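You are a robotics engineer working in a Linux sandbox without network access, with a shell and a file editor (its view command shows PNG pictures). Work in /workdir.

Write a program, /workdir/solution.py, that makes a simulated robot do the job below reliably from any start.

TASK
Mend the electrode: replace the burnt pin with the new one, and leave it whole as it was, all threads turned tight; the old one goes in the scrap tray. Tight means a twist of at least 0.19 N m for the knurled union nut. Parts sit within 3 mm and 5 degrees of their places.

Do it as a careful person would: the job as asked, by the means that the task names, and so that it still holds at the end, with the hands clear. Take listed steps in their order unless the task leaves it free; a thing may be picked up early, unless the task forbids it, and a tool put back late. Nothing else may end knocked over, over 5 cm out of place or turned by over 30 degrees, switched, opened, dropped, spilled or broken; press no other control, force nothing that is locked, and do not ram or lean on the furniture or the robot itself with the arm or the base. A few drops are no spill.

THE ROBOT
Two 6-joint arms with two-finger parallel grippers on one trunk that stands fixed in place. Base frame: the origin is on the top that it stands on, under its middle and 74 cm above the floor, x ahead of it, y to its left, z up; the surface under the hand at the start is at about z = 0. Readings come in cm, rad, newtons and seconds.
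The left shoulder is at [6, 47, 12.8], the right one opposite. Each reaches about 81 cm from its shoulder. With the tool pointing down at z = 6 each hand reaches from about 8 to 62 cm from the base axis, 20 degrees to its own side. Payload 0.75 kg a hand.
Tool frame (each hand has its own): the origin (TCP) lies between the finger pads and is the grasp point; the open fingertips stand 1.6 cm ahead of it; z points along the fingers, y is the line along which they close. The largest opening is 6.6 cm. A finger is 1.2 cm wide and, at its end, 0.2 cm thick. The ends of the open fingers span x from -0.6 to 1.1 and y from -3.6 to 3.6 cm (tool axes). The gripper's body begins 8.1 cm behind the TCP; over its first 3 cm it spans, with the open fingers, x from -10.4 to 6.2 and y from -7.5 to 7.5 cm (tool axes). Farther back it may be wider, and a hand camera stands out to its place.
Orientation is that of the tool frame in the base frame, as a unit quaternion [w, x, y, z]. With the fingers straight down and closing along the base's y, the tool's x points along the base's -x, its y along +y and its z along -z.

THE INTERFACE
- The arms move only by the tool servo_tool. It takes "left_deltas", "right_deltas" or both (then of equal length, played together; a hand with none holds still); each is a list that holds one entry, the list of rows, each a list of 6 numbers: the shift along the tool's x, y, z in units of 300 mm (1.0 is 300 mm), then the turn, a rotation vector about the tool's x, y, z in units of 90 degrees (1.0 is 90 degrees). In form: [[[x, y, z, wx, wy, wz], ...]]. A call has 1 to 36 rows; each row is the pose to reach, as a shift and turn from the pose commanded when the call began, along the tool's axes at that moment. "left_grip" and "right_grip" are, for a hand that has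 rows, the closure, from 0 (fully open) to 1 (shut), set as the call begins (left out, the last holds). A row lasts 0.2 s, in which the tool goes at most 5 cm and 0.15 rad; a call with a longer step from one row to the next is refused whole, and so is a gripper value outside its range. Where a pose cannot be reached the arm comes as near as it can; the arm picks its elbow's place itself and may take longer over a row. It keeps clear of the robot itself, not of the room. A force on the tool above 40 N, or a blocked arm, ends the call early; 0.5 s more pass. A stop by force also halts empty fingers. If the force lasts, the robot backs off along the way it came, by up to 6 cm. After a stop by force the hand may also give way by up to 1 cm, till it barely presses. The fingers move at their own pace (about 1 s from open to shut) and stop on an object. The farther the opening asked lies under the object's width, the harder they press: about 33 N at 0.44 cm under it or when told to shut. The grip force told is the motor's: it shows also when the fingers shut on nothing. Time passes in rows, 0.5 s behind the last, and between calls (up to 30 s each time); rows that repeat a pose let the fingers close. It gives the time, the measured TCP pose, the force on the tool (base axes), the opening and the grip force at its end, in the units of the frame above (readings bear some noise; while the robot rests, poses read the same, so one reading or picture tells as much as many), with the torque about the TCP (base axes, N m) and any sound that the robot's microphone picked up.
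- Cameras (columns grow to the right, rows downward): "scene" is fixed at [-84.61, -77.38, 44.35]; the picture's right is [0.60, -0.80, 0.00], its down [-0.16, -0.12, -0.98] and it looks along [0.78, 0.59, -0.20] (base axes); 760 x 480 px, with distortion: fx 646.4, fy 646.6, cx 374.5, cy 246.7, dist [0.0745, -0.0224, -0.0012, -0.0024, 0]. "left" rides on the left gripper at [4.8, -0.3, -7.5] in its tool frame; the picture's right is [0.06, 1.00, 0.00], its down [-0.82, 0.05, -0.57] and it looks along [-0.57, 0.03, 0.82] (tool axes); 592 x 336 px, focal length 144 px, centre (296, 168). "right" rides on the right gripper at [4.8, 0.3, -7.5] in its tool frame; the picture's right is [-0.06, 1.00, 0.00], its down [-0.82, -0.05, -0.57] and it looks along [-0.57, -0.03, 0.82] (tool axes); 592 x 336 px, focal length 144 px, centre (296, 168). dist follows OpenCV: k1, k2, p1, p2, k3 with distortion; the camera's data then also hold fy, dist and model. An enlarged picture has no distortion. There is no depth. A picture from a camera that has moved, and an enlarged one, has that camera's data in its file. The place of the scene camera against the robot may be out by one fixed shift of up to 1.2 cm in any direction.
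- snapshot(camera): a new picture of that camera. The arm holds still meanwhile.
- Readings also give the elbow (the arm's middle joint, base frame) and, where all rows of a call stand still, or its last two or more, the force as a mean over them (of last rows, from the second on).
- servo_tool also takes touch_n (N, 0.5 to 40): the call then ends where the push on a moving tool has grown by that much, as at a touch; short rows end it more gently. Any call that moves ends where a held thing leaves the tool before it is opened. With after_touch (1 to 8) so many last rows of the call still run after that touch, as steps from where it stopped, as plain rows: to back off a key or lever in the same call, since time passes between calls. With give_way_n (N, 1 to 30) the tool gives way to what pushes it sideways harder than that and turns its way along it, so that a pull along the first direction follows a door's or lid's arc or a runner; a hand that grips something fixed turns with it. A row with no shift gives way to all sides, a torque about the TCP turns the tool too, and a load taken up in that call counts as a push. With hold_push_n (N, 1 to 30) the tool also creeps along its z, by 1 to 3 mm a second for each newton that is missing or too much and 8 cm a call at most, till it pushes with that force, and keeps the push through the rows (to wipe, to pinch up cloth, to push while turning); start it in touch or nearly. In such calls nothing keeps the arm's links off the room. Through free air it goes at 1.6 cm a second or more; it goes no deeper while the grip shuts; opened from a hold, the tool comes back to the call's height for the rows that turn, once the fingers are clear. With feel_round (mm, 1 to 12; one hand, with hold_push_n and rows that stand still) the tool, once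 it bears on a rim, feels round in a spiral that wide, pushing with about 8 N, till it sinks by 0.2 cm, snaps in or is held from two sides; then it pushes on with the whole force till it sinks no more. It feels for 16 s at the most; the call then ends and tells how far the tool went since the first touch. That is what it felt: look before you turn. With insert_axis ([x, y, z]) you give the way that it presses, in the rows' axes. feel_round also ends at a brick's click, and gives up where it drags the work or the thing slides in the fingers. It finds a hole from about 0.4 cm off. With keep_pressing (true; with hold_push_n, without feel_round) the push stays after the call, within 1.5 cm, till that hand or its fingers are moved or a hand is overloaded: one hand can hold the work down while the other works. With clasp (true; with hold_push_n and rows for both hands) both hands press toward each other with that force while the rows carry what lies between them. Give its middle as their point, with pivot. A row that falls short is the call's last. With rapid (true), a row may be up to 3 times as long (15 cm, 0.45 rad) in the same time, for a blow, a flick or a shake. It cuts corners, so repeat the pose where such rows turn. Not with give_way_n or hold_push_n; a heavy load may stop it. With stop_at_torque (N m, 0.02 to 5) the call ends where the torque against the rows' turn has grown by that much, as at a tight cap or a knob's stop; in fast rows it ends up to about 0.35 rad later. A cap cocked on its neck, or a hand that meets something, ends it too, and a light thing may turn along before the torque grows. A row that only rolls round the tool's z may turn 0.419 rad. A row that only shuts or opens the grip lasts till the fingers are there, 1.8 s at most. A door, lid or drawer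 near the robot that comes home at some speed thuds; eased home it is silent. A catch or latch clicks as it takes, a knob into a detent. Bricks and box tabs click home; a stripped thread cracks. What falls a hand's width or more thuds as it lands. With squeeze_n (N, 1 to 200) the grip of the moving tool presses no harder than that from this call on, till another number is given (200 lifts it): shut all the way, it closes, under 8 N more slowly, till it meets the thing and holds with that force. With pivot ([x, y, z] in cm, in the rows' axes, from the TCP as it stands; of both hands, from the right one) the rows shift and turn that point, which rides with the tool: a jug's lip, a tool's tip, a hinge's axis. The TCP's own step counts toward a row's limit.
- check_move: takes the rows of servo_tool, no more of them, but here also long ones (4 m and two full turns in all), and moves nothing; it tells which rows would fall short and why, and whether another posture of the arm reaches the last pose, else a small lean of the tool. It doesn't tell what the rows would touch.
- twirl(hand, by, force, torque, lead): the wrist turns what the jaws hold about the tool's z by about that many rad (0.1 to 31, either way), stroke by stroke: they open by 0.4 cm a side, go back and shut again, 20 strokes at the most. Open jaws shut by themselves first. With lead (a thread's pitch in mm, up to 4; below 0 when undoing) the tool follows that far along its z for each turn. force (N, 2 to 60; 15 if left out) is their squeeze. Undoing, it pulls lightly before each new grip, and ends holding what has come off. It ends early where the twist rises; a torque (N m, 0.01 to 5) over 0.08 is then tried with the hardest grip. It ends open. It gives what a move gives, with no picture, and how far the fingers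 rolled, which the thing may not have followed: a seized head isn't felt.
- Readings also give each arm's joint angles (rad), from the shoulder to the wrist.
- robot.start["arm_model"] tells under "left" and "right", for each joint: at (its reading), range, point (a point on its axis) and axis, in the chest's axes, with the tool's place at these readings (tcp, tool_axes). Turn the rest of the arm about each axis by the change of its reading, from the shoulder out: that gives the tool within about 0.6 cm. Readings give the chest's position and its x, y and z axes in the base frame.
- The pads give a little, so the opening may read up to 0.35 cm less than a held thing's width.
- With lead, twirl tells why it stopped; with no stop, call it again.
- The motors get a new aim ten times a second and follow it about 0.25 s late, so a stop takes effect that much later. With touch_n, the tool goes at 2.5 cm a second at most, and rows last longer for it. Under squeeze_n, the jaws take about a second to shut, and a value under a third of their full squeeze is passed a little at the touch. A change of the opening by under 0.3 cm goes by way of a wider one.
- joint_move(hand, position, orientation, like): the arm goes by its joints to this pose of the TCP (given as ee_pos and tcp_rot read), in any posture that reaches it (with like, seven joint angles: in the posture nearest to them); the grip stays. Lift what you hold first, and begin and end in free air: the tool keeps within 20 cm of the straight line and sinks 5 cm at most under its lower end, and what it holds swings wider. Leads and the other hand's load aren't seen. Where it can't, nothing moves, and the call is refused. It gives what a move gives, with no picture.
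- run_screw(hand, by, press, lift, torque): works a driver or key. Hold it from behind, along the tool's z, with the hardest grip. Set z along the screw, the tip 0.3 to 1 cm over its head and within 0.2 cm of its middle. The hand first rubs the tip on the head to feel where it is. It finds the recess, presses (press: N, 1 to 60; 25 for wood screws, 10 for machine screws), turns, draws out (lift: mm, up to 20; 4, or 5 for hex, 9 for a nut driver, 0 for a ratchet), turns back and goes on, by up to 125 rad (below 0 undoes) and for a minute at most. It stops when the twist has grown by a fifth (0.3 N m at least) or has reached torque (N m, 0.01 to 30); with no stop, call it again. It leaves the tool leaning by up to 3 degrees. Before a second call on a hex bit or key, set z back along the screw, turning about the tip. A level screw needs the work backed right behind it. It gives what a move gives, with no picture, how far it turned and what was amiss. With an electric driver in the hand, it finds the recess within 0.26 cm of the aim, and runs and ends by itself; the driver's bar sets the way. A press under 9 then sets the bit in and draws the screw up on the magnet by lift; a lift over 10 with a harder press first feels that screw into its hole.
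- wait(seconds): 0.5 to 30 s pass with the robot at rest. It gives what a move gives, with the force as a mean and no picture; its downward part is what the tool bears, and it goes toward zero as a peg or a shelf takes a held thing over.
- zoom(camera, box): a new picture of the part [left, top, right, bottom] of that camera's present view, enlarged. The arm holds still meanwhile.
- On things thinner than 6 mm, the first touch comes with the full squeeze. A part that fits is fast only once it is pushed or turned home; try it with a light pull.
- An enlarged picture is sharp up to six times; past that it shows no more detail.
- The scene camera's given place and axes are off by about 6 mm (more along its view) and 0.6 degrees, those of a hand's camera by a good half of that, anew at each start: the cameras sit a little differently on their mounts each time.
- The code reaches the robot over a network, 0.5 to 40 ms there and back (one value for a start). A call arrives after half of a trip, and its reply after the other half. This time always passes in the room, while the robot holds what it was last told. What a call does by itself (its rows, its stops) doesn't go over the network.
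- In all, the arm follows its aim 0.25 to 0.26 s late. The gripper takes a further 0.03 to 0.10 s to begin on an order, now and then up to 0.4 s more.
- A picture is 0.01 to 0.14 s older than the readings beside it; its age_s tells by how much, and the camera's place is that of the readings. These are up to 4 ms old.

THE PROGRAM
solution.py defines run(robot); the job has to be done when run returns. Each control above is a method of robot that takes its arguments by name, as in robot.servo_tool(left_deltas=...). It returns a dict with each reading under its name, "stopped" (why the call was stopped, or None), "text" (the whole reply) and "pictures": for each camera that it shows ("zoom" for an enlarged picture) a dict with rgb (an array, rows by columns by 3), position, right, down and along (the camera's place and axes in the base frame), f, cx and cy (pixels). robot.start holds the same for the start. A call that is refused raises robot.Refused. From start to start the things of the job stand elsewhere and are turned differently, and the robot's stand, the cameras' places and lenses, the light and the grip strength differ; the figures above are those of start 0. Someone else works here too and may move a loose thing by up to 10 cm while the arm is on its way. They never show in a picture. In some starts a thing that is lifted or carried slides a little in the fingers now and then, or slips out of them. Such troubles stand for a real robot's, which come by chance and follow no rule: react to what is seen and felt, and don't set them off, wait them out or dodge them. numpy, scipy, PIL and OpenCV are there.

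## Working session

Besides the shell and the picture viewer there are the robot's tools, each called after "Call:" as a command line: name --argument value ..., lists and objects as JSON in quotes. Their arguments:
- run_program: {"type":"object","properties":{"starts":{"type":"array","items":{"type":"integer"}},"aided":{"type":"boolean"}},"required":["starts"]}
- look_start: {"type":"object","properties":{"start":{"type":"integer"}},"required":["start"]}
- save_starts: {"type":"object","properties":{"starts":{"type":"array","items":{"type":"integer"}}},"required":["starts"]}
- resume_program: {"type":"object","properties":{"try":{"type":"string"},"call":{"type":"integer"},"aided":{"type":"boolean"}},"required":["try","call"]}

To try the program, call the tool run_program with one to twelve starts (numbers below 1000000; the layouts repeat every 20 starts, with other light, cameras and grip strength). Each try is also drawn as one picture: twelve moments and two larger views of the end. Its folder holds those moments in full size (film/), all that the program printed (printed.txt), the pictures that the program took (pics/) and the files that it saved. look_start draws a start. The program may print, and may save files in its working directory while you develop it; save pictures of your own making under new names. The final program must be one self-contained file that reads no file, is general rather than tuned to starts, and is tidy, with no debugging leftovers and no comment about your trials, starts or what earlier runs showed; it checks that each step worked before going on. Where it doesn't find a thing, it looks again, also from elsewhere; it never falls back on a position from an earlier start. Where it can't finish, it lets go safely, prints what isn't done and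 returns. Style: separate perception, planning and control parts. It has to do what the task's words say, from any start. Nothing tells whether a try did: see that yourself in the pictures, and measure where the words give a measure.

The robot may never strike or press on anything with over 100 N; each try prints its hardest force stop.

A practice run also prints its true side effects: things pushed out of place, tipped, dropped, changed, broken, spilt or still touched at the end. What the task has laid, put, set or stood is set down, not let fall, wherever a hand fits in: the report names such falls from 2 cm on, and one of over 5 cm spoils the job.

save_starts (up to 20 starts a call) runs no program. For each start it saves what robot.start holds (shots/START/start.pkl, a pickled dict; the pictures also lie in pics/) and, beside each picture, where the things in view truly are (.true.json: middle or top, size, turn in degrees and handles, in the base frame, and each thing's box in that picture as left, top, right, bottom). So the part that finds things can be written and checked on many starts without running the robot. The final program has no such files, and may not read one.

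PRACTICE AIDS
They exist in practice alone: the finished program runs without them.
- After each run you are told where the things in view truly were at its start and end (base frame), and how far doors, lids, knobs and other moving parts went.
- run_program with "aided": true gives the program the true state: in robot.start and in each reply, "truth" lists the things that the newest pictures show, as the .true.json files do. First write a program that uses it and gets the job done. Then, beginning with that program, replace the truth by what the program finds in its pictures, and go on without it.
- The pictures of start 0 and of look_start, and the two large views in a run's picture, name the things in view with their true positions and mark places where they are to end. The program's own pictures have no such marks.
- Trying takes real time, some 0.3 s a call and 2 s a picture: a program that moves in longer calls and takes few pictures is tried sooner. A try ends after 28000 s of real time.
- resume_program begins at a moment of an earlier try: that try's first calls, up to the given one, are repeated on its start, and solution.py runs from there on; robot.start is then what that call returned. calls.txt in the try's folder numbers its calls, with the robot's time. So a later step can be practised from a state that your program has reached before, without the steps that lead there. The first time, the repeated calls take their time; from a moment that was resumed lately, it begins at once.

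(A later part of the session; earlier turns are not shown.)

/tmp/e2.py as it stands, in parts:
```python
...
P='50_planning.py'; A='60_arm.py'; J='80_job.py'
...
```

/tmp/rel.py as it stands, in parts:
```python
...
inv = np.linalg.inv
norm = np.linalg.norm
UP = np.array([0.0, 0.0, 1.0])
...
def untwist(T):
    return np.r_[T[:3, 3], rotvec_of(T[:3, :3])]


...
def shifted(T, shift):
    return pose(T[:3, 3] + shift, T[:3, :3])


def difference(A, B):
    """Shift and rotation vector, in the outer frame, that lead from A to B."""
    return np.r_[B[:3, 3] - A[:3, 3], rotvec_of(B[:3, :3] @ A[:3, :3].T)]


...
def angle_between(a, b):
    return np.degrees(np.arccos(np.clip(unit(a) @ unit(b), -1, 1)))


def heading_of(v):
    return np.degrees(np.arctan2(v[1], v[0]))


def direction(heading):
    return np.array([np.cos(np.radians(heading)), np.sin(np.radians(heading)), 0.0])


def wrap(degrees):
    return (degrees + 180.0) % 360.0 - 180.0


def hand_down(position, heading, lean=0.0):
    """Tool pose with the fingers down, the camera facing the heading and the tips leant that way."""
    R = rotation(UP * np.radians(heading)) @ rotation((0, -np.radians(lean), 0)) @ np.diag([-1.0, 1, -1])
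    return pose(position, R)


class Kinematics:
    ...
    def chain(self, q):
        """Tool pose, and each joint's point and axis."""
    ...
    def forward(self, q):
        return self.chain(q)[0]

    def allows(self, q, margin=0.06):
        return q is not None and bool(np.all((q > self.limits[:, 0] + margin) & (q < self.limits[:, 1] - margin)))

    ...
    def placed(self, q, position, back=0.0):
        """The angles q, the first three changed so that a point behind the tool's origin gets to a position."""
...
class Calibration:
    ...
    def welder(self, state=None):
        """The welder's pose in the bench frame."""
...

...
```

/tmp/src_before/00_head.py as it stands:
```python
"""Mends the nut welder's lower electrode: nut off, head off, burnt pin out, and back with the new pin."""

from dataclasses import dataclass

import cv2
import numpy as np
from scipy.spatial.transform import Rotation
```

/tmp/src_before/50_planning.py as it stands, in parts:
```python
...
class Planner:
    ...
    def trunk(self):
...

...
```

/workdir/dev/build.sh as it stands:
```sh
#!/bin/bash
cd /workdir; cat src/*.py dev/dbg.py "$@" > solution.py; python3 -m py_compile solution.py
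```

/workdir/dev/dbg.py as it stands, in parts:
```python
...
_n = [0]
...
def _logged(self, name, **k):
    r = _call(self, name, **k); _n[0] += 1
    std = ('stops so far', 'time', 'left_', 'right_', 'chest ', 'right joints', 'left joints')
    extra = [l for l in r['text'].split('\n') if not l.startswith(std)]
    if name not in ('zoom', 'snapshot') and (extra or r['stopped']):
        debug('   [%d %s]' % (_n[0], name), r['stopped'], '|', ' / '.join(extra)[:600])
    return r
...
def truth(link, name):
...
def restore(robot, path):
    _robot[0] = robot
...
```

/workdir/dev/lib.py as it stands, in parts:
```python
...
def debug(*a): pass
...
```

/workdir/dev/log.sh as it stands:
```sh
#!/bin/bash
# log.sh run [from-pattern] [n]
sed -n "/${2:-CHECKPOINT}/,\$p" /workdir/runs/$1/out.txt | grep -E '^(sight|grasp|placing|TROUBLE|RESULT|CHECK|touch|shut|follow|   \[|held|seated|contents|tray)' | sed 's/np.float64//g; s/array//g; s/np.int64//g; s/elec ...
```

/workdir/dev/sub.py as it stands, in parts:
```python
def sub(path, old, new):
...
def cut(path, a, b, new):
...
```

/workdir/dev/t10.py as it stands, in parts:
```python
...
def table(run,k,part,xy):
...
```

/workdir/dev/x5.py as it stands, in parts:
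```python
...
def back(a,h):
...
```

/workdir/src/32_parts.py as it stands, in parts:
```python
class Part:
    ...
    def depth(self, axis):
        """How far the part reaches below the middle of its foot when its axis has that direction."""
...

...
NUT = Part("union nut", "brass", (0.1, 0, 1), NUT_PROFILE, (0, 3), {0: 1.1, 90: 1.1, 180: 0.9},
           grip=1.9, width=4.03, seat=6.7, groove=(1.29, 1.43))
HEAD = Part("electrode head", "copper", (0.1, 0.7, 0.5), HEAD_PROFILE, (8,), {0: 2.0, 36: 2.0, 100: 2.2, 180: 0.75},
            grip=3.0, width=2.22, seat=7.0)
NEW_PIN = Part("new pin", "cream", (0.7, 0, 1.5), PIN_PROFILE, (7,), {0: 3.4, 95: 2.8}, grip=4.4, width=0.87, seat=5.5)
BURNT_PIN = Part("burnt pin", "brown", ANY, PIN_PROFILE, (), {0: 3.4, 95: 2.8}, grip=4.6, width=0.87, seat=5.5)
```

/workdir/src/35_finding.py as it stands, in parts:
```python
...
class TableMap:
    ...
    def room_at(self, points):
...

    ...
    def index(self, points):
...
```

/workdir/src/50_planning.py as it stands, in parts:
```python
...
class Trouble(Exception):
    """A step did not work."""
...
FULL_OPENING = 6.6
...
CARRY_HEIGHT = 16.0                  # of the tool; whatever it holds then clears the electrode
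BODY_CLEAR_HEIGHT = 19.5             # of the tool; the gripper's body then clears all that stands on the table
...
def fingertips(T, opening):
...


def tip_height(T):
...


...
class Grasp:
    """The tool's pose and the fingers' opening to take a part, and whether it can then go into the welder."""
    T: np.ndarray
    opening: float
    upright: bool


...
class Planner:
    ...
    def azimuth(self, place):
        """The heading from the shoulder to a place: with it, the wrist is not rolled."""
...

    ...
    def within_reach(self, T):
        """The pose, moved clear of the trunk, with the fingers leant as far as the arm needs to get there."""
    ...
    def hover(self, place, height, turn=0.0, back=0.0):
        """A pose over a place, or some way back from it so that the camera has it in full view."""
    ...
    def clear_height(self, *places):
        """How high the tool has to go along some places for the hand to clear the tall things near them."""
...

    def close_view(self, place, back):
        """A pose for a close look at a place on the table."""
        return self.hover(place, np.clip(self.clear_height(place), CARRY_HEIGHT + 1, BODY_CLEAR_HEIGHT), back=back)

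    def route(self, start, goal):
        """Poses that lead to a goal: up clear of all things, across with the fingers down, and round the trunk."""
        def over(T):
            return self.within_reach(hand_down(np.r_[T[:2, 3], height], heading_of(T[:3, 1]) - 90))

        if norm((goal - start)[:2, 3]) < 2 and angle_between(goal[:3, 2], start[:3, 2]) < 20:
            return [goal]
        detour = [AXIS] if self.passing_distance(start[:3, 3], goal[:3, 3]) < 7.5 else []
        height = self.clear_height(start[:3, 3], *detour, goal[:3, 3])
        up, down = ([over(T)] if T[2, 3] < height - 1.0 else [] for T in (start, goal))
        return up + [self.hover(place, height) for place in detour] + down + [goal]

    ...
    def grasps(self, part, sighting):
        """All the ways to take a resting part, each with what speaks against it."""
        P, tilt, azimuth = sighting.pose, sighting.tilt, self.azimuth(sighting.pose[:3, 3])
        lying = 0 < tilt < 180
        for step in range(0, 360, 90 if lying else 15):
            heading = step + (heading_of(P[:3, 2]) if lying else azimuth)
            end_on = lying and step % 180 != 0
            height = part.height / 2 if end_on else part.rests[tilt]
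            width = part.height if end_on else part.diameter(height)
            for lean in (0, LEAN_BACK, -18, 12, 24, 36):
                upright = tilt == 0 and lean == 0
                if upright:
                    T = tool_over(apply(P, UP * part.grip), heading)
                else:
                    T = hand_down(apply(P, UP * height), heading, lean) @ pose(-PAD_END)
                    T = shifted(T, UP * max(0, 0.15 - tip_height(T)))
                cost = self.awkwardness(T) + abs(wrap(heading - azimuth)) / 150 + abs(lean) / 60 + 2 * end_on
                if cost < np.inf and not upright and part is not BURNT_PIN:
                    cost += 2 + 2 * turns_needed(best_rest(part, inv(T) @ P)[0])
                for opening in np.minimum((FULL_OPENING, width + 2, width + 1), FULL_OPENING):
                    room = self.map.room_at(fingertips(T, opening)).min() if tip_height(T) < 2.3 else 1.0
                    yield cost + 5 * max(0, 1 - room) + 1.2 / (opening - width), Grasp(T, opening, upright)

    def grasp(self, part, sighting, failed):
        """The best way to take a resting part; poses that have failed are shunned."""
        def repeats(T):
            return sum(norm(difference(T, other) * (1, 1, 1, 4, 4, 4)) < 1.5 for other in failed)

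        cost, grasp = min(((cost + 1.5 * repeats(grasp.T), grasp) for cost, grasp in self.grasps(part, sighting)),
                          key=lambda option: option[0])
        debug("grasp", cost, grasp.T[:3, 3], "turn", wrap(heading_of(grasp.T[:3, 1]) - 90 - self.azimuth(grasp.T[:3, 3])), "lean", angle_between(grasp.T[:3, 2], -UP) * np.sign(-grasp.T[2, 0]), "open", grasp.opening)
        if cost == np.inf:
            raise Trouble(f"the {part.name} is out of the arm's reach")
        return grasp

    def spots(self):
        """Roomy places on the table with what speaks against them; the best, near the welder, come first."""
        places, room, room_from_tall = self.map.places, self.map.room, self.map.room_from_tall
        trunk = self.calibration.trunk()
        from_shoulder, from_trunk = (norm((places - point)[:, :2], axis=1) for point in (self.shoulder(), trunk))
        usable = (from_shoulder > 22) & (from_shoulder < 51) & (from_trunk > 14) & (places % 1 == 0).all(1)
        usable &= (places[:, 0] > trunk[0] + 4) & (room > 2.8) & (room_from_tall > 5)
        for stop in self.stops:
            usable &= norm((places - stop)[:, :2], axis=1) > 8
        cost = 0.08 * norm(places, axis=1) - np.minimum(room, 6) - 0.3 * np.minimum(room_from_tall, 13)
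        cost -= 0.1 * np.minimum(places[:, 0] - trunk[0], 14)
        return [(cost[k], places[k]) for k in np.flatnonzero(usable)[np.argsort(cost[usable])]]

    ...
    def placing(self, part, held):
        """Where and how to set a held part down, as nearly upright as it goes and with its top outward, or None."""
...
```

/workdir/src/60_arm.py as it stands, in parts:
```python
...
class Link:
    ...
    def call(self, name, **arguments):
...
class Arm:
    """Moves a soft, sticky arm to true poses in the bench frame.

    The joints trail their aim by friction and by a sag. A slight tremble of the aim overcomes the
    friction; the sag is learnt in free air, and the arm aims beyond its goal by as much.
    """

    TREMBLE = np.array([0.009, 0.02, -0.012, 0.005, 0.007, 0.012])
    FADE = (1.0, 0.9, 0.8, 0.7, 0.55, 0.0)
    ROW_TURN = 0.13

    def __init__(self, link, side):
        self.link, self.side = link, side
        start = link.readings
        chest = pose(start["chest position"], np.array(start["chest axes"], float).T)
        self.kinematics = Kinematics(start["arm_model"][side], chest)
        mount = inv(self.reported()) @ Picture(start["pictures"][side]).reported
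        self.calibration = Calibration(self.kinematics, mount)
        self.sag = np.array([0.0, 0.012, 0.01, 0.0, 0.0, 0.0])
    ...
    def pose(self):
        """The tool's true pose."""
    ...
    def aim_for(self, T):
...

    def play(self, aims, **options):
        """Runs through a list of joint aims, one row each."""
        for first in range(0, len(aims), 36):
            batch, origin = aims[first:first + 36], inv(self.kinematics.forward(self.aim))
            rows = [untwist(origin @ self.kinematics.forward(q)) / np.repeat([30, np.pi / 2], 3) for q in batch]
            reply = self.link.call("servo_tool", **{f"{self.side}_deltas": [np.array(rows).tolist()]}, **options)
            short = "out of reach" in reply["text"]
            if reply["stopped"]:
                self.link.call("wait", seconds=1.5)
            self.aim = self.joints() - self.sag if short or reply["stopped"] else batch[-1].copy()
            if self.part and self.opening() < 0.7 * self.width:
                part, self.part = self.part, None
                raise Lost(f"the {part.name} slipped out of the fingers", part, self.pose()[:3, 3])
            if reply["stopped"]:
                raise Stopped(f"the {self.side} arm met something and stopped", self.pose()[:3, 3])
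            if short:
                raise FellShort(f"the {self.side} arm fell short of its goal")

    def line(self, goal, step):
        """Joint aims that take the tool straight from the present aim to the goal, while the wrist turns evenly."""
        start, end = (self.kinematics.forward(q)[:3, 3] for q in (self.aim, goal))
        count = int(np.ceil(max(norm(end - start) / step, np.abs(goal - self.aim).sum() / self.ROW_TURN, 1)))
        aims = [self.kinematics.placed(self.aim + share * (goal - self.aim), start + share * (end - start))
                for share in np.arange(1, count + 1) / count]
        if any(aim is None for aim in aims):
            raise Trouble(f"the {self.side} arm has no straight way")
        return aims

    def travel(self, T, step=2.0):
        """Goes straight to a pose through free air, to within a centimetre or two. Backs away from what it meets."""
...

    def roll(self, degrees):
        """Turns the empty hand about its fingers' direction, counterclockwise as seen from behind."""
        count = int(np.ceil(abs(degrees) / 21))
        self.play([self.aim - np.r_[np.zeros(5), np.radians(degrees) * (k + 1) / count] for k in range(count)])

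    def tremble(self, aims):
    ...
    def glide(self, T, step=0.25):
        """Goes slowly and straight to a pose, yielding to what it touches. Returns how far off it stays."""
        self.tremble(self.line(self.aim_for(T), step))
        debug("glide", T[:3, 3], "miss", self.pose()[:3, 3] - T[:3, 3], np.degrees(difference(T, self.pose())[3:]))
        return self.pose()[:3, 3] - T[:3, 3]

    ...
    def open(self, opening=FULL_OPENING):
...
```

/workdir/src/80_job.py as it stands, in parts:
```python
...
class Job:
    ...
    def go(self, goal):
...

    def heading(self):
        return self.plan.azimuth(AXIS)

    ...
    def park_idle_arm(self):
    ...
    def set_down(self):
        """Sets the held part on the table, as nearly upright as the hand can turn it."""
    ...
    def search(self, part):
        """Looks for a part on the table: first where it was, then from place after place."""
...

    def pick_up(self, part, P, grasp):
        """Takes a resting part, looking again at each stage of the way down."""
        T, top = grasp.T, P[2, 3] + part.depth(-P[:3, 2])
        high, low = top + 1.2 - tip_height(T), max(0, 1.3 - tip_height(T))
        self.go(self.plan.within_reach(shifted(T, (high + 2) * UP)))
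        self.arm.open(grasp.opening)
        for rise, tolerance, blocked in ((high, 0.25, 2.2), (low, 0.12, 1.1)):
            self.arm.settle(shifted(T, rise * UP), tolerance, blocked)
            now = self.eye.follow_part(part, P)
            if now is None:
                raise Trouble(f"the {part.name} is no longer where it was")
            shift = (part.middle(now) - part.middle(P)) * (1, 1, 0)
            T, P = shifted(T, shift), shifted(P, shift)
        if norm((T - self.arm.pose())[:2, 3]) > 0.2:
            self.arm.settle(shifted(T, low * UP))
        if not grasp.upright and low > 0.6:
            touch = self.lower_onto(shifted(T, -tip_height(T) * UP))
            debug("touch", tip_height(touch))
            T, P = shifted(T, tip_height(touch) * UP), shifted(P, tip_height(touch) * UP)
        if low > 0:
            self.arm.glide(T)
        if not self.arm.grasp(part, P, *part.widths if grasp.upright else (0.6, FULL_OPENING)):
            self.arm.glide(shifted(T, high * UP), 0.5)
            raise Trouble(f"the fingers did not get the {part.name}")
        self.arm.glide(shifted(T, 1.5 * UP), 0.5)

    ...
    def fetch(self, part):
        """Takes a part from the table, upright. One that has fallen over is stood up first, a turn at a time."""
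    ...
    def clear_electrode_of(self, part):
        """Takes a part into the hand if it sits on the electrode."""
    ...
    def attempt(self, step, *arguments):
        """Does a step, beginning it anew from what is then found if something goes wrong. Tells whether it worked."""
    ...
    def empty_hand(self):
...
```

View /tmp/m1.png

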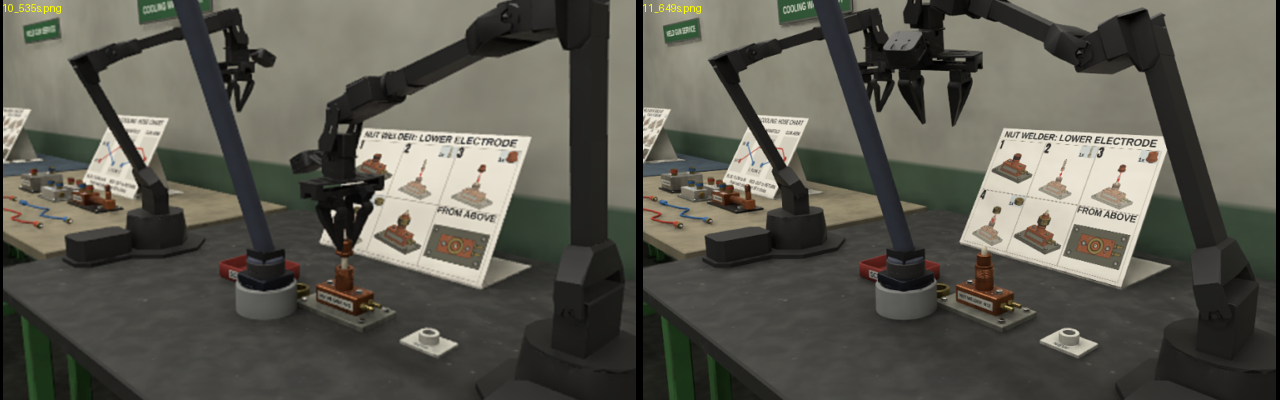

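```bash
cd /workdir; grep "every row" runs/056_start323/out.txt | cut -c1-12 | tr '\n' ';'; cat > dev/z3.py <<'E'
import time
def run(robot):
    job = Job(robot); arm = job.arm; plan = job.plan
    job.park_idle_arm()
    def check(poses):
        origin = inv(arm.kinematics.forward(arm.aim))
        rows = [untwist(origin @ T) / np.repeat([30, np.pi / 2], 3) for T in poses]
        try: r = robot.check_move(right_deltas=[np.array(rows).tolist()])
        except robot.Refused as e: return 'REFUSED ' + str(e)
        return r['text']
    import re
    def first_short(poses):
        t = check(poses)
        if t.startswith('every'): return len(poses), ''
        m = re.search(r'row (\d+)', t)
        return (int(m.group(1)) - 1, 'B' if 'body' in t else 'J') if m else (0, t[:50])
    t0 = time.time()
    for name, centre, ways, far in (('trunk', np.zeros(3), (-150, -120, -90, -60, -30, 0, 30, 60), 18), ('base', np.array([6, -47, 0.]), (-20, 30, 80, 130), 24)):
        for way in ways:
            start = centre + far * direction(way)
            az = plan.azimuth(start)
            arm.travel(hand_down((18, -22, 31), 60))
            for z in (2, 16):
              for lean in ((0, -18, -35, 24) if z == 2 else (0,)):
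                out = []
                for turn in range(-150, 151, 30):
                    h = az + turn
                    poses = [hand_down(centre + d * direction(way) + z * UP, h, lean) for d in np.arange(far, 2.9, -1)]
                    n, why = first_short([hand_down(start + 20 * UP, az), hand_down(start + 20 * UP, az + turn / 2)] + poses)
                    out.append('%4s' % ('%d%s' % (far - (n - 3), why.replace('B', '')) if n > 2 else '-' + why.replace('B', '')))
                debug(name, '%4d az%4d z%2d lean%4d' % (way, az, z, lean), ''.join(out))
    debug(time.time() - t0)
E
dev/build.sh dev/z3.py
```

```text
{'stopped': ;C 0 -35 ever;C 0 -18 ever;C 180 24 eve;C 180 45 eve;
```

Call:
run_program --starts '[323]' --aided true

```text
start 323: the program ran to its end; ended at 37 s after 673 calls; force stops 0; side effects: none; picture: runs/057_start323/film.png
truly, at the start (base frame, cm): new pin middle [8.2, -33.5, 2.9], turned -41.0 degrees; electrode head middle [8.0, -10.0, 8.4], turned -90.0 degrees; knurled union nut middle [8.0, -10.0, 7.7], turned -90.0 degrees; burnt pin middle [8.0, -10.0, 8.4], turned -90.0 degrees; pin stand middle [7.5, -26.5, 1.0], turned -90.0 degrees
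truly, at the end (base frame, cm): new pin middle [8.2, -33.5, 2.9], turned -41.0 degrees; electrode head middle [8.0, -10.0, 8.4], turned -90.0 degrees; knurled union nut middle [8.0, -10.0, 7.7], turned -90.0 degrees; burnt pin middle [8.0, -10.0, 8.4], turned -90.0 degrees; pin stand middle [7.5, -26.5, 1.0], turned -90.0 degrees; leaflet middle [42.8, 0.2, 13.3], turned -91.0 degrees
```

```bash
cd /workdir; echo "                                turn -150-120 -90 -60 -30   0  30  60  90 120 150"; cat runs/057_start323/out.txt
```

```text
                                turn -150-120 -90 -60 -30   0  30  60  90 120 150
trunk -150 az 119 z 2 lean   0    -   -   -   -   -   -   -   -   -   -   -
trunk -150 az 119 z 2 lean -18    -   -   -   -   -   -   -   -   -   -   -
trunk -150 az 119 z 2 lean -35    -   -   -   -   -   -   -   -   -   -   -
trunk -150 az 119 z 2 lean  24    -   -   -   -   -   -   -   -   -   -   -
trunk -150 az 119 z16 lean   0    -   -   -   -   -   -   -   -   -   -   -
trunk -120 az 115 z 2 lean   0   11  11   9  14  13  11  11  11   9   9  -J
trunk -120 az 115 z 2 lean -18   11  12  11  18  13  12  11  10   8   6  -J
trunk -120 az 115 z 2 lean -35   11  13  13   -  17  13  11  10   8   5  -J
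trunk -120 az 115 z 2 lean  24   11  10   7   9   9  10  11  12  11  13  -J
trunk -120 az 115 z16 lean   0   10  11  11   8  16  13  10  11  10   8  -J
trunk  -90 az 101 z 2 lean   0   10  11  11  10  12  14  10  11  11  10  -J
trunk  -90 az 101 z 2 lean -18    9  11  12  12  16  17  11  12  11   9  -J
trunk  -90 az 101 z 2 lean -35    8  10  12  14   -   -  14  12  11   9  -J
trunk  -90 az 101 z 2 lean  24   12  12  11   9   7   8   8  11  12  12  -J
trunk  -90 az 101 z16 lean   0    7   5   8   9   7  12  12   7   9   9  -J
trunk  -60 az  84 z 2 lean   0    9   8  11  11  11   9  13  12  11  11  11
trunk  -60 az  84 z 2 lean -18    6   7  10  11  12  11  18  14  12  11  11
trunk  -60 az  84 z 2 lean -35    5   7   9  11  13  14   -  18  13  11  10
trunk  -60 az  84 z 2 lean  24   13  11  13  11  10   8   7   7  10  11  12
trunk  -60 az  84 z16 lean   0    3   5   4   6   6   6   3  10   6   6   6
trunk  -30 az  75 z 2 lean   0   10   9   9  10  11  11  10  12  12  10  11
trunk  -30 az  75 z 2 lean -18    9   6   7   9  11  12  12  17  17  12  12
trunk  -30 az  75 z 2 lean -35    9   6   7   9  11  12  14   -   -  14  12
trunk  -30 az  75 z 2 lean  24   12  12  12  13  12  11   9   6   6   9  11
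trunk  -30 az  75 z16 lean   0    5   3   4   3   5   5   5   3   8   4   5
trunk    0 az  75 z 2 lean   0   11  10   9   9  10  11  11  10  12  12  10
trunk    0 az  75 z 2 lean -18   11   9   7   7   9  11  12  12  17  17  12
trunk    0 az  75 z 2 lean -35   11   9   6   7   9  11  12  14   -   -  14
trunk    0 az  75 z 2 lean  24   12  12  12  12  13  12  11   9   6   6   9
trunk    0 az  75 z16 lean   0    5   3   3   3   3   5   5   3   7   7   3
trunk   30 az  80 z 2 lean   0   -J  -J  -J  -J  -J  -J  -J  -J  -J  -J  -J
trunk   30 az  80 z 2 lean -18   -J  -J  -J  -J  -J  -J  -J  -J  -J  -J  -J
trunk   30 az  80 z 2 lean -35   -J  -J  -J  -J  -J  -J  -J  -J  -J  -J  -J
trunk   30 az  80 z 2 lean  24   -J  -J  -J  -J  -J  -J  -J  -J  -J  -J  -J
trunk   30 az  80 z16 lean   0   -J  -J  -J  -J  -J  -J  -J  -J  -J  -J  -J
trunk   60 az  87 z 2 lean   0   -J  -J  -J  -J  -J  -J  -J  -J  -J  -J  -J
trunk   60 az  87 z 2 lean -18   -J  -J  -J  -J  -J  -J  -J  -J  -J  -J  -J
trunk   60 az  87 z 2 lean -35   -J  -J  -J  -J  -J  -J  -J  -J  -J  -J  -J
trunk   60 az  87 z 2 lean  24   -J  -J  -J  -J  -J  -J  -J  -J  -J  -J  -J
trunk   60 az  87 z16 lean   0   -J  -J  -J  -J  -J  -J  -J  -J  -J  -J  -J
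base  -20 az -20 z 2 lean   0   -J  -J  18  19  17  14  16  18  18  19  17
base  -20 az -20 z 2 lean -18   -J  -J  19  18  15  13  14  17  18  21  22
base  -20 az -20 z 2 lean -35    -  -J  19  17  14  12  13  16  18  21   -
base  -20 az -20 z 2 lean  24   -J  -J  18  21  19  21  20  21  19  17  14
base  -20 az -20 z16 lean   0   -J  -J   6   6   5   4   5   6   6   6   5
base   30 az  30 z 2 lean   0   17  19  18  19  16  14  17  19  18  19  16
base   30 az  30 z 2 lean -18   22  20  18  17  14  12  15  18  19  20  23
base   30 az  30 z 2 lean -35   24  21  18  16  14  12  14  16  18  22  24
base   30 az  30 z 2 lean  24   14  17  19  21  19  21  19  21  18  17  14
base   30 az  30 z16 lean   0    4   6   6   6   5   4   5   6   6   6   5
base   80 az  80 z 2 lean   0   16  17  17  17  16  14  16  17  17  17  16
base   80 az  80 z 2 lean -18   23  19  18  16  15  12  15  17  18  19  23
base   80 az  80 z 2 lean -35    -  20  18  16  13  12  14  16  18  21   -
base   80 az  80 z 2 lean  24   14  16  18  19  19  20  19  19  18  16  14
base   80 az  80 z16 lean   0    4   6   6   6   5   4   5   6   6   6   5
base  130 az 130 z 2 lean   0   18  18  18  18  16  17  18  18  18  -J  -J
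base  130 az 130 z 2 lean -18   23  20  19  17  15  15  17  20  19  -J  -J
base  130 az 130 z 2 lean -35    -  22  19  16  14  13  17  20  23  -J   -
base  130 az 130 z 2 lean  24   18  20  19  20  20  21  20  20  19  -J  -J
base  130 az 130 z16 lean   0    4   6   6   6   5   4   5   6   6  -J  -J
177.9
```

```bash
cd /workdir; cp -r src dev/src_v2; cat dev/sub.py; cat dev/y5.py; cat > /tmp/e.py <<'E'
exec(open('/workdir/dev/sub.py').read())
# planning
sub('50_planning.py', '''    """The tool's pose and the fingers' opening to take a part, and whether it can then go into the welder."""
    T: np.ndarray
    opening: float
    upright: bool
''', '''    """The tool's pose and the fingers' opening to take a part, the rise from there at which the fingertips
    clear the part, and whether it can then go into the welder."""
    T: np.ndarray
    opening: float
    rise: float
    upright: bool
''')
sub('50_planning.py', '''    def close_view(self, place, back):
        """A pose for a close look at a place on the table."""
        return self.hover(place, np.clip(self.clear_height(place), CARRY_HEIGHT + 1, BODY_CLEAR_HEIGHT), back=back)
''', '''    def close_views(self, place, back):
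        """Poses for a close look at a place on the table, from farther and farther back."""
        height = np.clip(self.clear_height(place), CARRY_HEIGHT + 1, BODY_CLEAR_HEIGHT)
        return (self.hover(place, height, back=back + more) for more in (0, 3, 6, 9))
''')
sub('50_planning.py', '''        lying = 0 < tilt < 180
''', '''        lying, top = 0 < tilt < 180, P[2, 3] + part.depth(-P[:3, 2])
''')
sub('50_planning.py', '''                for opening in np.minimum((FULL_OPENING, width + 2, width + 1), FULL_OPENING):
                    room = self.map.room_at(fingertips(T, opening)).min() if tip_height(T) < 2.3 else 1.0
                    yield cost + 5 * max(0, 1 - room) + 1.2 / (opening - width), Grasp(T, opening, upright)

    def grasp(self, part, sighting, failed):
        """The best way to take a resting part; poses that have failed are shunned."""
''', '''                tightness, opening = self.best_opening(T, width)
                yield cost + tightness, Grasp(T, opening, top + 1.2 - tip_height(T), upright)

    def best_opening(self, T, width):
        """How tight it is for the fingertips between a part of some width and what lies round it, and their opening."""
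        def tightness(opening):
            room = self.map.room_at(fingertips(T, opening)).min() if tip_height(T) < 2.3 else 1.0
            return 5 * max(0, 1 - room) + 1.2 / (opening - width)

        opening = min(np.minimum((FULL_OPENING, width + 2, width + 1), FULL_OPENING), key=tightness)
        return tightness(opening), opening

    def best_grasps(self, part, sighting, failed):
        """The ways to take a resting part, the best first; poses that have failed are shunned."""
''')
s=open('/workdir/src/50_planning.py').read()
a=s.index("        cost, grasp = min(((cost + 1.5 * repeats"); b=s.index("    def spots(self):")
s=s[:a]+'''        options = [(cost + 1.5 * repeats(grasp.T), grasp) for cost, grasp in self.grasps(part, sighting)]
        return [grasp for cost, grasp in sorted(options, key=lambda option: option[0]) if cost < np.inf]

    def approach(self, grasp):
        """The pose from which the hand goes down to a grasp."""
        return self.within_reach(shifted(grasp.T, (grasp.rise + 2) * UP))

'''+s[b:]
open('/workdir/src/50_planning.py','w').write(s)
sub('50_planning.py', '''        cost -= 0.1 * np.minimum(places[:, 0] - trunk[0], 14)
''', '''        cost -= 0.1 * np.minimum(places[:, 0] - trunk[0], 14) + 0.1 * np.minimum(from_shoulder, 28)
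''')
# arm
sub('60_arm.py', '''    def play(self, aims, **options):
        """Runs through a list of joint aims, one row each."""
        for first in range(0, len(aims), 36):
            batch, origin = aims[first:first + 36], inv(self.kinematics.forward(self.aim))
            rows = [untwist(origin @ self.kinematics.forward(q)) / np.repeat([30, np.pi / 2], 3) for q in batch]
            reply = self.link.call("servo_tool", **{f"{self.side}_deltas": [np.array(rows).tolist()]}, **options)
''', '''    def deltas(self, aims):
        """The robot's argument for a list of joint aims, one row each."""
        origin = inv(self.kinematics.forward(self.aim))
        rows = [untwist(origin @ self.kinematics.forward(q)) / np.repeat([30, np.pi / 2], 3) for q in aims]
        return {f"{self.side}_deltas": [np.array(rows).tolist()]}

    def play(self, aims, **options):
        """Runs through a list of joint aims."""
        for first in range(0, len(aims), self.ROWS):
            batch = aims[first:first + self.ROWS]
            reply = self.link.call("servo_tool", **self.deltas(batch), **options)
''')
sub('60_arm.py', "    ROW_TURN = 0.13\n", "    ROWS, ROW_TURN = 36, 0.13\n")
s=open('/workdir/src/60_arm.py').read()
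a=s.index("    def line(self, goal, step):"); b=s.index("    def roll(self, degrees):")
s=s[:a]+'''    def line(self, first, last, step):
        """Joint aims that take the tool straight from one aim to another, while the wrist turns evenly."""
        start, end = (self.kinematics.forward(q)[:3, 3] for q in (first, last))
        count = int(np.ceil(max(norm(end - start) / step, np.abs(last - first).sum() / self.ROW_TURN, 1)))
        aims = [self.kinematics.placed(first + share * (last - first), start + share * (end - start))
                for share in np.arange(1, count + 1) / count]
        if any(aim is None for aim in aims):
            raise Trouble(f"the {self.side} arm has no straight way")
        return aims

    def can_follow(self, poses):
        """Asks the robot whether the arm can go through some poses, and tremble at the last, clear of its own body."""
        aims = [self.aim]
        for T in poses:
            aims += self.line(aims[-1], self.aim_for(T), 2.0)
        rows = [aims[k] for k in np.linspace(1, len(aims) - 1, self.ROWS - 2).astype(int)]
        rows += [aims[-1] + share * self.TREMBLE for share in (1.3, -1.3)]
        text = self.link.call("check_move", **self.deltas(rows))["text"]
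        return "fall short" not in text

    def travel(self, T, step=2.0):
        """Goes straight to a pose through free air, to within a centimetre or two. Backs away from what stops it."""
        start = self.aim
        for tries_left in (2, 1, 0):
            aims = self.line(self.aim, self.aim_for(T), step)
            try:
                return self.play(aims + aims[-1:])
            except (Stopped, FellShort) as trouble:
                far_off = norm(difference(self.pose(), T) * (1, 1, 1, 8, 8, 8)) > 2.5
                if isinstance(trouble, Stopped) or (far_off and not tries_left):
                    self.play(self.line(self.aim, start, step))
                    raise

'''+s[b:]
open('/workdir/src/60_arm.py','w').write(s)
sub('60_arm.py', "self.tremble(self.line(self.aim_for(T), step))", "self.tremble(self.line(self.aim, self.aim_for(T), step))")
# job
sub('80_job.py', '''    def heading(self):
''', '''    def can_go(self, goal, *onward):
        try:
            return self.arm.can_follow(self.plan.route(self.arm.pose(), goal) + list(onward))
        except Trouble:
            return False

    def go_close(self, place, back):
        """Goes for a close look at a place on the table, as near as the robot's own body allows."""
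        views = self.plan.close_views(place, back)
        nearest = next(views)
        self.go(next(filter(self.can_go, chain([nearest], views)), nearest))

    def heading(self):
''')
E
python3 /tmp/e.py; grep -n "close_view\|plan.grasp\|\.line(" src/*.py
```

```text
def sub(path, old, new):
    path='/workdir/src/'+path if not path.startswith('/') else path
    s=open(path).read(); assert s.count(old)==1,(path,old,s.count(old)); open(path,'w').write(s.replace(old,new))
def cut(path, a, b, new):
    path='/workdir/src/'+path if not path.startswith('/') else path
    s=open(path).read(); assert s.count(a)==1,(path,a,s.count(a)); i=s.index(a); j=s.index(b,i+1) if b else len(s); open(path,'w').write(s[:i]+new+s[j:])
SOURCE = '035'
import glob as _glob
def resumed(robot):
    import os
    start = os.getcwd().split('_start')[1]
    fs = _glob.glob('/workdir/runs/%s_start%s/ck*.pkl' % (SOURCE, start))
    f = min(fs, key=lambda f: abs(restore(robot, f[14:-4]).link.readings['time'] - robot.start['time']))
    job = restore(robot, f[14:-4]); job.link.readings.update(robot.start)
    return job, open(f.rsplit('/', 1)[0] + '/out.txt').read().split('CHECKPOINT %d ' % _n[0])[1].split('\n')[0]
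def run(robot):
    if abs(robot.start['time'] - 223.5) < 0.5:
        job, tag = restore(robot, '034_start1011/ck22'), 'union nut'; job.link.readings.update(robot.start); job.arm.aim = job.arm.joints() - job.arm.sag; del job.on_electrode[NUT]; job.arm.open()
    else: job, tag = resumed(robot)
    arm = job.arm; job.plan.on_electrode = job.on_electrode
    names = {NUT: 'knurled union nut', HEAD: 'electrode head', BURNT_PIN: 'burnt pin', NEW_PIN: 'new pin'}
    part = [p for p in names if p.name in tag][0]
    def stand(part):
        job.clear_electrode_of(part); job.empty_hand(); job.fetch(part); job.set_down(); job.search(part)
    t0 = job.link.readings['time']
    ok = job.attempt(job.scrap_burnt_pin) if part is BURNT_PIN else job.attempt(stand, part)
    b = truth(job.link, names[part])
    debug('RESULT', part.name, ok, round(job.link.readings['time'] - t0), b and (b['centre'], b['tilt'])); print('RESULT', part.name, ok, round(job.link.readings['time'] - t0), b and b['tilt'])
src/50_planning.py:186:    def close_views(self, place, back):
src/60_arm.py:106:            aims += self.line(aims[-1], self.aim_for(T), 2.0)
src/60_arm.py:116:            aims = self.line(self.aim, self.aim_for(T), step)
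src/60_arm.py:122:                    self.play(self.line(self.aim, start, step))
src/60_arm.py:137:        self.tremble(self.line(self.aim, self.aim_for(T), step))
src/80_job.py:47:        views = self.plan.close_views(place, back)
src/80_job.py:194:            self.go(self.plan.close_view(placing.place, back=4))
src/80_job.py:227:        known = [self.plan.close_view(self.places[part], back=1)] if part in self.places else []
src/80_job.py:233:                self.go(self.plan.close_view(blob.place, back=1))
src/80_job.py:270:        grasp = self.plan.grasp(part, sighting, self.failed_grasps)
```

```bash
cd /workdir; cat > /tmp/e.py <<'E'
exec(open('/workdir/dev/sub.py').read())
cut('50_planning.py', "    def close_views(self, place, back):", "    def route(self", '''    def close_view(self, place, back):
        """A pose for a close look at a place on the table."""
        return self.hover(place, np.clip(self.clear_height(place), CARRY_HEIGHT + 1, BODY_CLEAR_HEIGHT), back=back)

''')
sub('00_head.py', "from dataclasses import dataclass\n", "from contextlib import suppress\nfrom dataclasses import dataclass\n")
cut('80_job.py', "    def can_go(self, goal, *onward):", "    def heading(self):", '''    def can_go(self, goal, *onward):
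        return self.arm.can_follow(self.plan.route(self.arm.pose(), goal) + list(onward))

    def close_view(self, place, back):
        """A pose for a close look at a place on the table, as near as the robot's own body allows."""
        for more in (0, 3, 6):
            with suppress(Trouble):
                view = self.plan.close_view(place, back + more)
                if self.can_go(view):
                    return view
        return self.plan.close_view(place, back + 9)

''')
sub('80_job.py', "self.go(self.plan.close_view(placing.place, back=4))", "self.go(self.close_view(placing.place, back=4))")
sub('80_job.py', "[self.plan.close_view(self.places[part], back=1)]", "[self.close_view(self.places[part], back=1)]")
sub('80_job.py', "self.go(self.plan.close_view(blob.place, back=1))", "self.go(self.close_view(blob.place, back=1))")
sub('80_job.py', '''        T, top = grasp.T, P[2, 3] + part.depth(-P[:3, 2])
        high, low = top + 1.2 - tip_height(T), max(0, 1.3 - tip_height(T))
        self.go(self.plan.within_reach(shifted(T, (high + 2) * UP)))
''', '''        T, high, low = grasp.T, grasp.rise, max(0, 1.3 - tip_height(grasp.T))
        self.go(self.plan.approach(grasp))
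''')
sub('80_job.py', '''    def pick_up(self, part, P, grasp):
''', '''    def choose_grasp(self, part, sighting):
        """The best way to take a resting part that the robot's own body allows."""
        for grasp in self.plan.best_grasps(part, sighting, self.failed_grasps):
            with suppress(Trouble):
                if self.can_go(self.plan.approach(grasp), grasp.T):
                    debug("grasp", grasp.T[:3, 3], "turn", wrap(heading_of(grasp.T[:3, 1]) - 90 - self.plan.azimuth(grasp.T[:3, 3])), "lean", angle_between(grasp.T[:3, 2], -UP) * np.sign(-grasp.T[2, 0]), "open", grasp.opening)
                    return grasp
        raise Trouble(f"the {part.name} is out of the arm's reach")

    def pick_up(self, part, P, grasp):
''')
sub('80_job.py', "grasp = self.plan.grasp(part, sighting, self.failed_grasps)", "grasp = self.choose_grasp(part, sighting)")
sub('/workdir/dev/dbg.py', "    if name not in ('zoom', 'snapshot') and (extra or r['stopped']):", "    if name == 'check_move':\n        if 'fall short' in r['text']: debug('   check', r['text'][28:110])\n    elif name not in ('zoom', 'snapshot') and (extra or r['stopped']):")
E
python3 /tmp/e.py
cat > dev/z5.py <<'E'
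import glob as _glob, os
def resumed(robot):
    start = os.getcwd().split('_start')[1]
    fs = [f for s in ('035', '055') for f in _glob.glob('/workdir/runs/%s_start%s/ck*.pkl' % (s, start))]
    f = min(fs, key=lambda f: abs(restore(robot, f[14:-4]).link.readings['time'] - robot.start['time']))
    job = restore(robot, f[14:-4]); job.link.readings.update(robot.start)
    return job, open(f.rsplit('/', 1)[0] + '/out.txt').read().split('CHECKPOINT %d ' % _n[0])[1].split('\n')[0]
def run(robot):
    job, tag = resumed(robot)
    arm = job.arm; job.plan.on_electrode = job.on_electrode
    names = {NUT: 'knurled union nut', HEAD: 'electrode head', BURNT_PIN: 'burnt pin', NEW_PIN: 'new pin'}
    part = ([p for p in names if p.name in tag] or [NUT])[0]
    def stand(part):
        job.clear_electrode_of(part); job.empty_hand(); job.fetch(part); job.set_down(); job.search(part)
    t0 = job.link.readings['time']
    ok = job.attempt(job.scrap_burnt_pin) if part is BURNT_PIN else job.attempt(stand, part)
    b = truth(job.link, names[part])
    debug('RESULT', part.name, ok, round(job.link.readings['time'] - t0), b and (b['centre'], b['tilt'])); print('RESULT', part.name, ok, round(job.link.readings['time'] - t0), b and b['tilt'])
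E
dev/build.sh dev/z5.py; sed -i 's/^sed -n.*grep -E .^(sight|/sed -n "\/${2:-CHECKPOINT}\/,\\$p" \/workdir\/runs\/$1\/out.txt | grep -E '"'"'^(   check|sight|/' dev/log.sh; cat dev/log.sh
```

```text
#!/bin/bash
# log.sh run [from-pattern] [n]
sed -n "/${2:-CHECKPOINT}/,\$p" /workdir/runs/$1/out.txt | grep -E '^(   check|sight|grasp|placing|TROUBLE|RESULT|CHECK|touch|shut|follow|   \[|held|seated|contents|tray)' | sed 's/np.float64//g; s/array//g; s/np.int64//g; s/electrode //; s/union //' | cut -c1-170 | head -${3:-60}
```

Call:
resume_program --try "055_start323" --call 264 --aided true

```text
start 323: the program ran to its end; ended at 793 s after 180 calls; force stops 0; side effects: none; picture: runs/058_start323/film.png
truly, at the start (base frame, cm): new pin middle [8.2, -33.5, 2.9], turned -41.0 degrees; electrode head middle [8.0, -10.0, 8.4], turned -90.0 degrees; knurled union nut middle [8.0, -10.0, 7.7], turned -90.0 degrees; burnt pin middle [8.0, -10.0, 8.4], turned -90.0 degrees; pin stand middle [7.5, -26.5, 1.0], turned -90.0 degrees
truly, at the end (base frame, cm): new pin middle [8.0, -10.0, 8.4], turned -35.0 degrees; electrode head middle [8.0, -10.0, 8.4], turned -64.0 degrees; knurled union nut middle [19.9, -9.9, 1.0], turned -128.0 degrees; pin stand middle [7.5, -26.5, 1.0], turned -90.0 degrees; leaflet middle [42.8, 0.2, 13.3], turned -91.0 degrees; scrap tray middle [8.5, 12.5, 1.5], turned -87.0 degrees
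Trouble: the right arm fell short of its goal.
Trouble: the union nut is no longer where it was.
RESULT union nut True 236 0
```

```bash
cd /workdir; dev/log.sh 058_start323 sight 70 | sed 's/right hand out of reach, approached as far as the arm can//; s/the arm would meet the robot.s body/BODY/' | uniq -c | cut -c4-
```

```text
   1 sight nut (([-1.01,  9.89,  1.95]), 180, (0.94))
   1    check  row 19, 20, 21, 22, 23, 24, 25, 26, 27, 28, 29, 30, 31, 32, 33, 34, 35, 36 (row 1
   1    check  row 20, 21, 22, 23, 24, 25, 26, 27, 28, 29, 30, 31, 32, 33, 34, 35, 36 (row 20: t
   1    check  row 30, 31, 32, 33, 34, 35, 36 (row 30: BODY; shor
   1    check  row 32, 33, 34, 35, 36 (row 32: BODY; short by 0.3
   1    check  row 24, 25, 26, 27, 28, 29, 30, 31, 32, 33, 34, 35, 36 (row 24: the arm would mee
   2    check  row 18, 19, 20, 21, 22, 23, 24, 25, 26, 27, 28, 29, 30, 31, 32, 33, 34, 35, 36 (r
   1    check  row 20, 21, 22, 23, 24, 25, 26, 27, 28, 29, 30, 31, 32, 33, 34, 35, 36 (row 20: t
   1    check  row 19, 20, 21, 22, 23, 24, 25, 26, 27, 28, 29, 30, 31, 32, 33, 34, 35, 36 (row 1
   1    check  row 18, 19, 20, 21, 22, 23, 24, 25, 26, 27, 28, 29, 30, 31, 32, 33, 34, 35, 36 (r
   1    check  row 22, 23, 24, 25, 26, 27, 28, 29, 30, 31, 32, 33, 34, 35, 36 (row 22: the arm w
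   1    check  row 33, 34, 35, 36 (row 33: BODY; short by 1.5 cm 
   1    check  row 16, 17, 18, 19, 20, 21, 22, 23, 24, 25, 26, 27, 28, 29, 30, 31, 32, 33, 34, 3
   1    check  row 24, 25, 26, 27, 28, 29, 30, 31, 32, 33, 34, 35, 36 (row 24: the arm would mee
   3    check  row 22, 23, 24, 25, 26, 27, 28, 29, 30, 31, 32, 33, 34, 35, 36 (row 22: the arm w
   1    check  row 24, 25, 26, 27, 28, 29, 30, 31, 32, 33, 34, 35, 36 (row 24: the arm would mee
   1    check  row 22, 23, 24, 25, 26, 27, 28, 29, 30, 31, 32, 33, 34, 35, 36 (row 22: the arm w
   1    check  row 25, 26, 27, 28, 29, 30, 31, 32, 33, 34, 35, 36 (row 25: the arm would meet th
   1    check  row 17, 18, 19, 20, 21, 22, 23, 24, 25, 26, 27, 28, 29, 30, 31, 32, 33, 34, 35, 3
   1    check  row 22, 23, 24, 25, 26, 27, 28, 29, 30, 31, 32, 33, 34, 35, 36 (row 22: the arm w
   1    check  row 33, 34, 35, 36 (row 33: BODY; short by 1.6 cm 
   1    check  row 32, 33, 34, 35, 36 (row 32: BODY; short by 1.8
   1    check  row 28, 29, 30, 31, 32, 33, 34, 35, 36 (row 28: the arm would meet the robot's bo
   1 grasp [-0.25 10.3   1.67] turn -59.098 lean -35.0 open 6.6
   1 placing 90 53 -0.377 -12.461 [14. -5.  0.]
   1 follow nut [-1.03  9.83  1.92] 0.821 0.716
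   1 follow nut [-1.03  9.84  1.91] 0.815 0.731
   1 touch 1.039
   1 shut 4.06
   1    [310 servo_tool] None | : row 3 (row 3: BODY; short by 0.3 cm and 0.017 rad)
   1 TROUBLE the right arm fell short of its goal 591.4
   1 placing 90 53 -0.476 -12.461 [14. -5.  0.]
   1 held nut 0.254 0.326 [-0.6  0.   0. ]
   1 sight nut (([14.73, -3.98,  1.98]), 90, (0.81))
   1 grasp [15.44 -2.72  2.99] turn -1.62 lean 0.0 open 6.6
   1 placing 90 -1 -0.0 -13.22 [11.  0.  0.]
   1 follow nut [14.73 -3.95  1.98] 0.671 0.992
   1 follow nut [14.7  -3.94  2.08] 0.639 0.986
   1 shut 4.01
   1 placing 90 -1 0.192 -13.14 [12.  0.  0.]
   1 held nut 0.538 0.712 [0.  0.  0.5]
   1 sight nut (([11.76, -1.08,  1.88]), 90, (0.83))
   1 grasp [12.47  0.75  2.51] turn 0.682 lean -35.0 open 6.6
   1 placing 0 53 0 -12.461 [14. -5.  0.]
   1 follow nut [11.72 -1.14  2.03] 0.731 0.967
   1 follow nut [11.73 -1.18  1.97] 0.703 0.972
   1 shut 4.01
   1 placing 0 53 0 -12.461 [14. -5.  0.]
   1 held nut 0.843 0.837 [0.   0.   0.35]
   1 sight nut (([14.08, -5.1 ,  0.  ]), 0, (0.94))
   1 grasp [14.17 -4.91  1.9 ] turn 0.001 lean 0.0 open 6.6
   1 follow nut [14.08 -5.1   0.  ] 0.0 0.0
   1 TROUBLE the nut is no longer where it was 746.6
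   1 sight nut (([13.21,  3.11, -0.  ]), 0, (0.91))
   1 grasp [13.29  3.3   1.9 ] turn 0.005 lean 0.0 open 6.6
   1 follow nut [13.17  3.14 -0.09] 0.882 0.765
   1 follow nut [13.19  3.15 -0.12] 0.814 0.8
   1 shut 4.08
   1 placing 0 0 0 -13.14 [12.  0.  0.]
   1 held nut 0.645 0.718 [0.   0.   0.35]
   1 sight nut (([11.95, -0.08, -0.01]), 0, (0.93))
   1 RESULT nut True 236 ([19.9, -9.9, 1.0], 0)
```

Call:
resume_program --try "055_start327" --call 233 --aided true

```text
start 327: the program ran to its end; ended at 640 s after 105 calls; force stops 1, the hardest at 44 N; side effects: none; picture: runs/059_start327/film.png
truly, at the start (base frame, cm): new pin middle [17.3, -19.6, 2.9], turned 48.0 degrees; electrode head middle [13.0, 0.0, 8.4], turned -90.0 degrees; knurled union nut middle [13.0, 0.0, 7.7], turned -90.0 degrees; burnt pin middle [13.0, 0.0, 8.4], turned -90.0 degrees; scrap tray top [13.5, 22.5, 0.4], turned -87.0 degrees; leaflet middle [37.9, -1.8, 13.3], turned -71.0 degrees; pin stand middle [12.5, -16.5, 1.0], turned -90.0 degrees; scrap tray middle [13.5, 22.5, 1.5], turned -87.0 degrees
truly, at the end (base frame, cm): new pin middle [13.0, 0.0, 8.4], turned 62.0 degrees; electrode head middle [13.0, 0.0, 8.4], turned -25.0 degrees; knurled union nut middle [21.5, -21.2, 1.0], turned -31.0 degrees; burnt pin middle [13.5, 21.6, 1.1], turned 11.0 degrees; scrap tray top [13.5, 22.5, 0.4], turned -87.0 degrees; pin stand middle [12.5, -16.5, 1.0], turned -90.0 degrees; leaflet middle [37.9, -1.8, 13.3], turned -71.0 degrees; scrap tray middle [13.5, 22.5, 1.5], turned -87.0 degrees
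Trouble: the union nut is no longer where it was.
Trouble: the right arm met something and stopped.
RESULT union nut True 139 0
```

Call:
resume_program --try "035_start260" --call 157 --aided true

```text
start 260: the program ran to its end; ended at 506 s after 278 calls; force stops 0; side effects: nutw nut on the floor; nutw burnt was dropped, not set down; picture: runs/060_start260/film.png
truly, at the start (base frame, cm): new pin middle [18.1, -18.8, 2.9], turned -78.0 degrees; electrode head middle [8.0, -10.0, 8.4], turned -90.0 degrees; knurled union nut middle [8.0, -10.0, 7.7], turned -90.0 degrees; burnt pin middle [8.0, -10.0, 8.4], turned -90.0 degrees; pin stand middle [7.5, -26.5, 1.0], turned -90.0 degrees
truly, at the end (base frame, cm): new pin middle [2.5, -9.8, 1.2], turned -47.0 degrees; electrode head middle [8.9, -22.1, 1.5], turned -109.0 degrees; knurled union nut middle [-3.2, 175.7, -73.0], turned -9.0 degrees; burnt pin middle [-1.9, -8.1, 0.7], turned -85.0 degrees; pin stand middle [7.5, -26.5, 1.0], turned -90.0 degrees; scrap tray middle [8.5, 12.5, 1.5], turned -87.0 degrees; leaflet middle [33.1, -1.4, 13.3], turned -91.0 degrees
Trouble: something is in the hand's way.
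Trouble: something is in the hand's way.
Trouble: something is in the hand's way.
Trouble: something is in the hand's way.
Trouble: something is in the hand's way.
Trouble: something is in the hand's way.
Trouble: something is in the hand's way.
Trouble: something is in the hand's way.
Trouble: something is in the hand's way.
Trouble: something is in the hand's way.
RESULT new pin False 161 110
```

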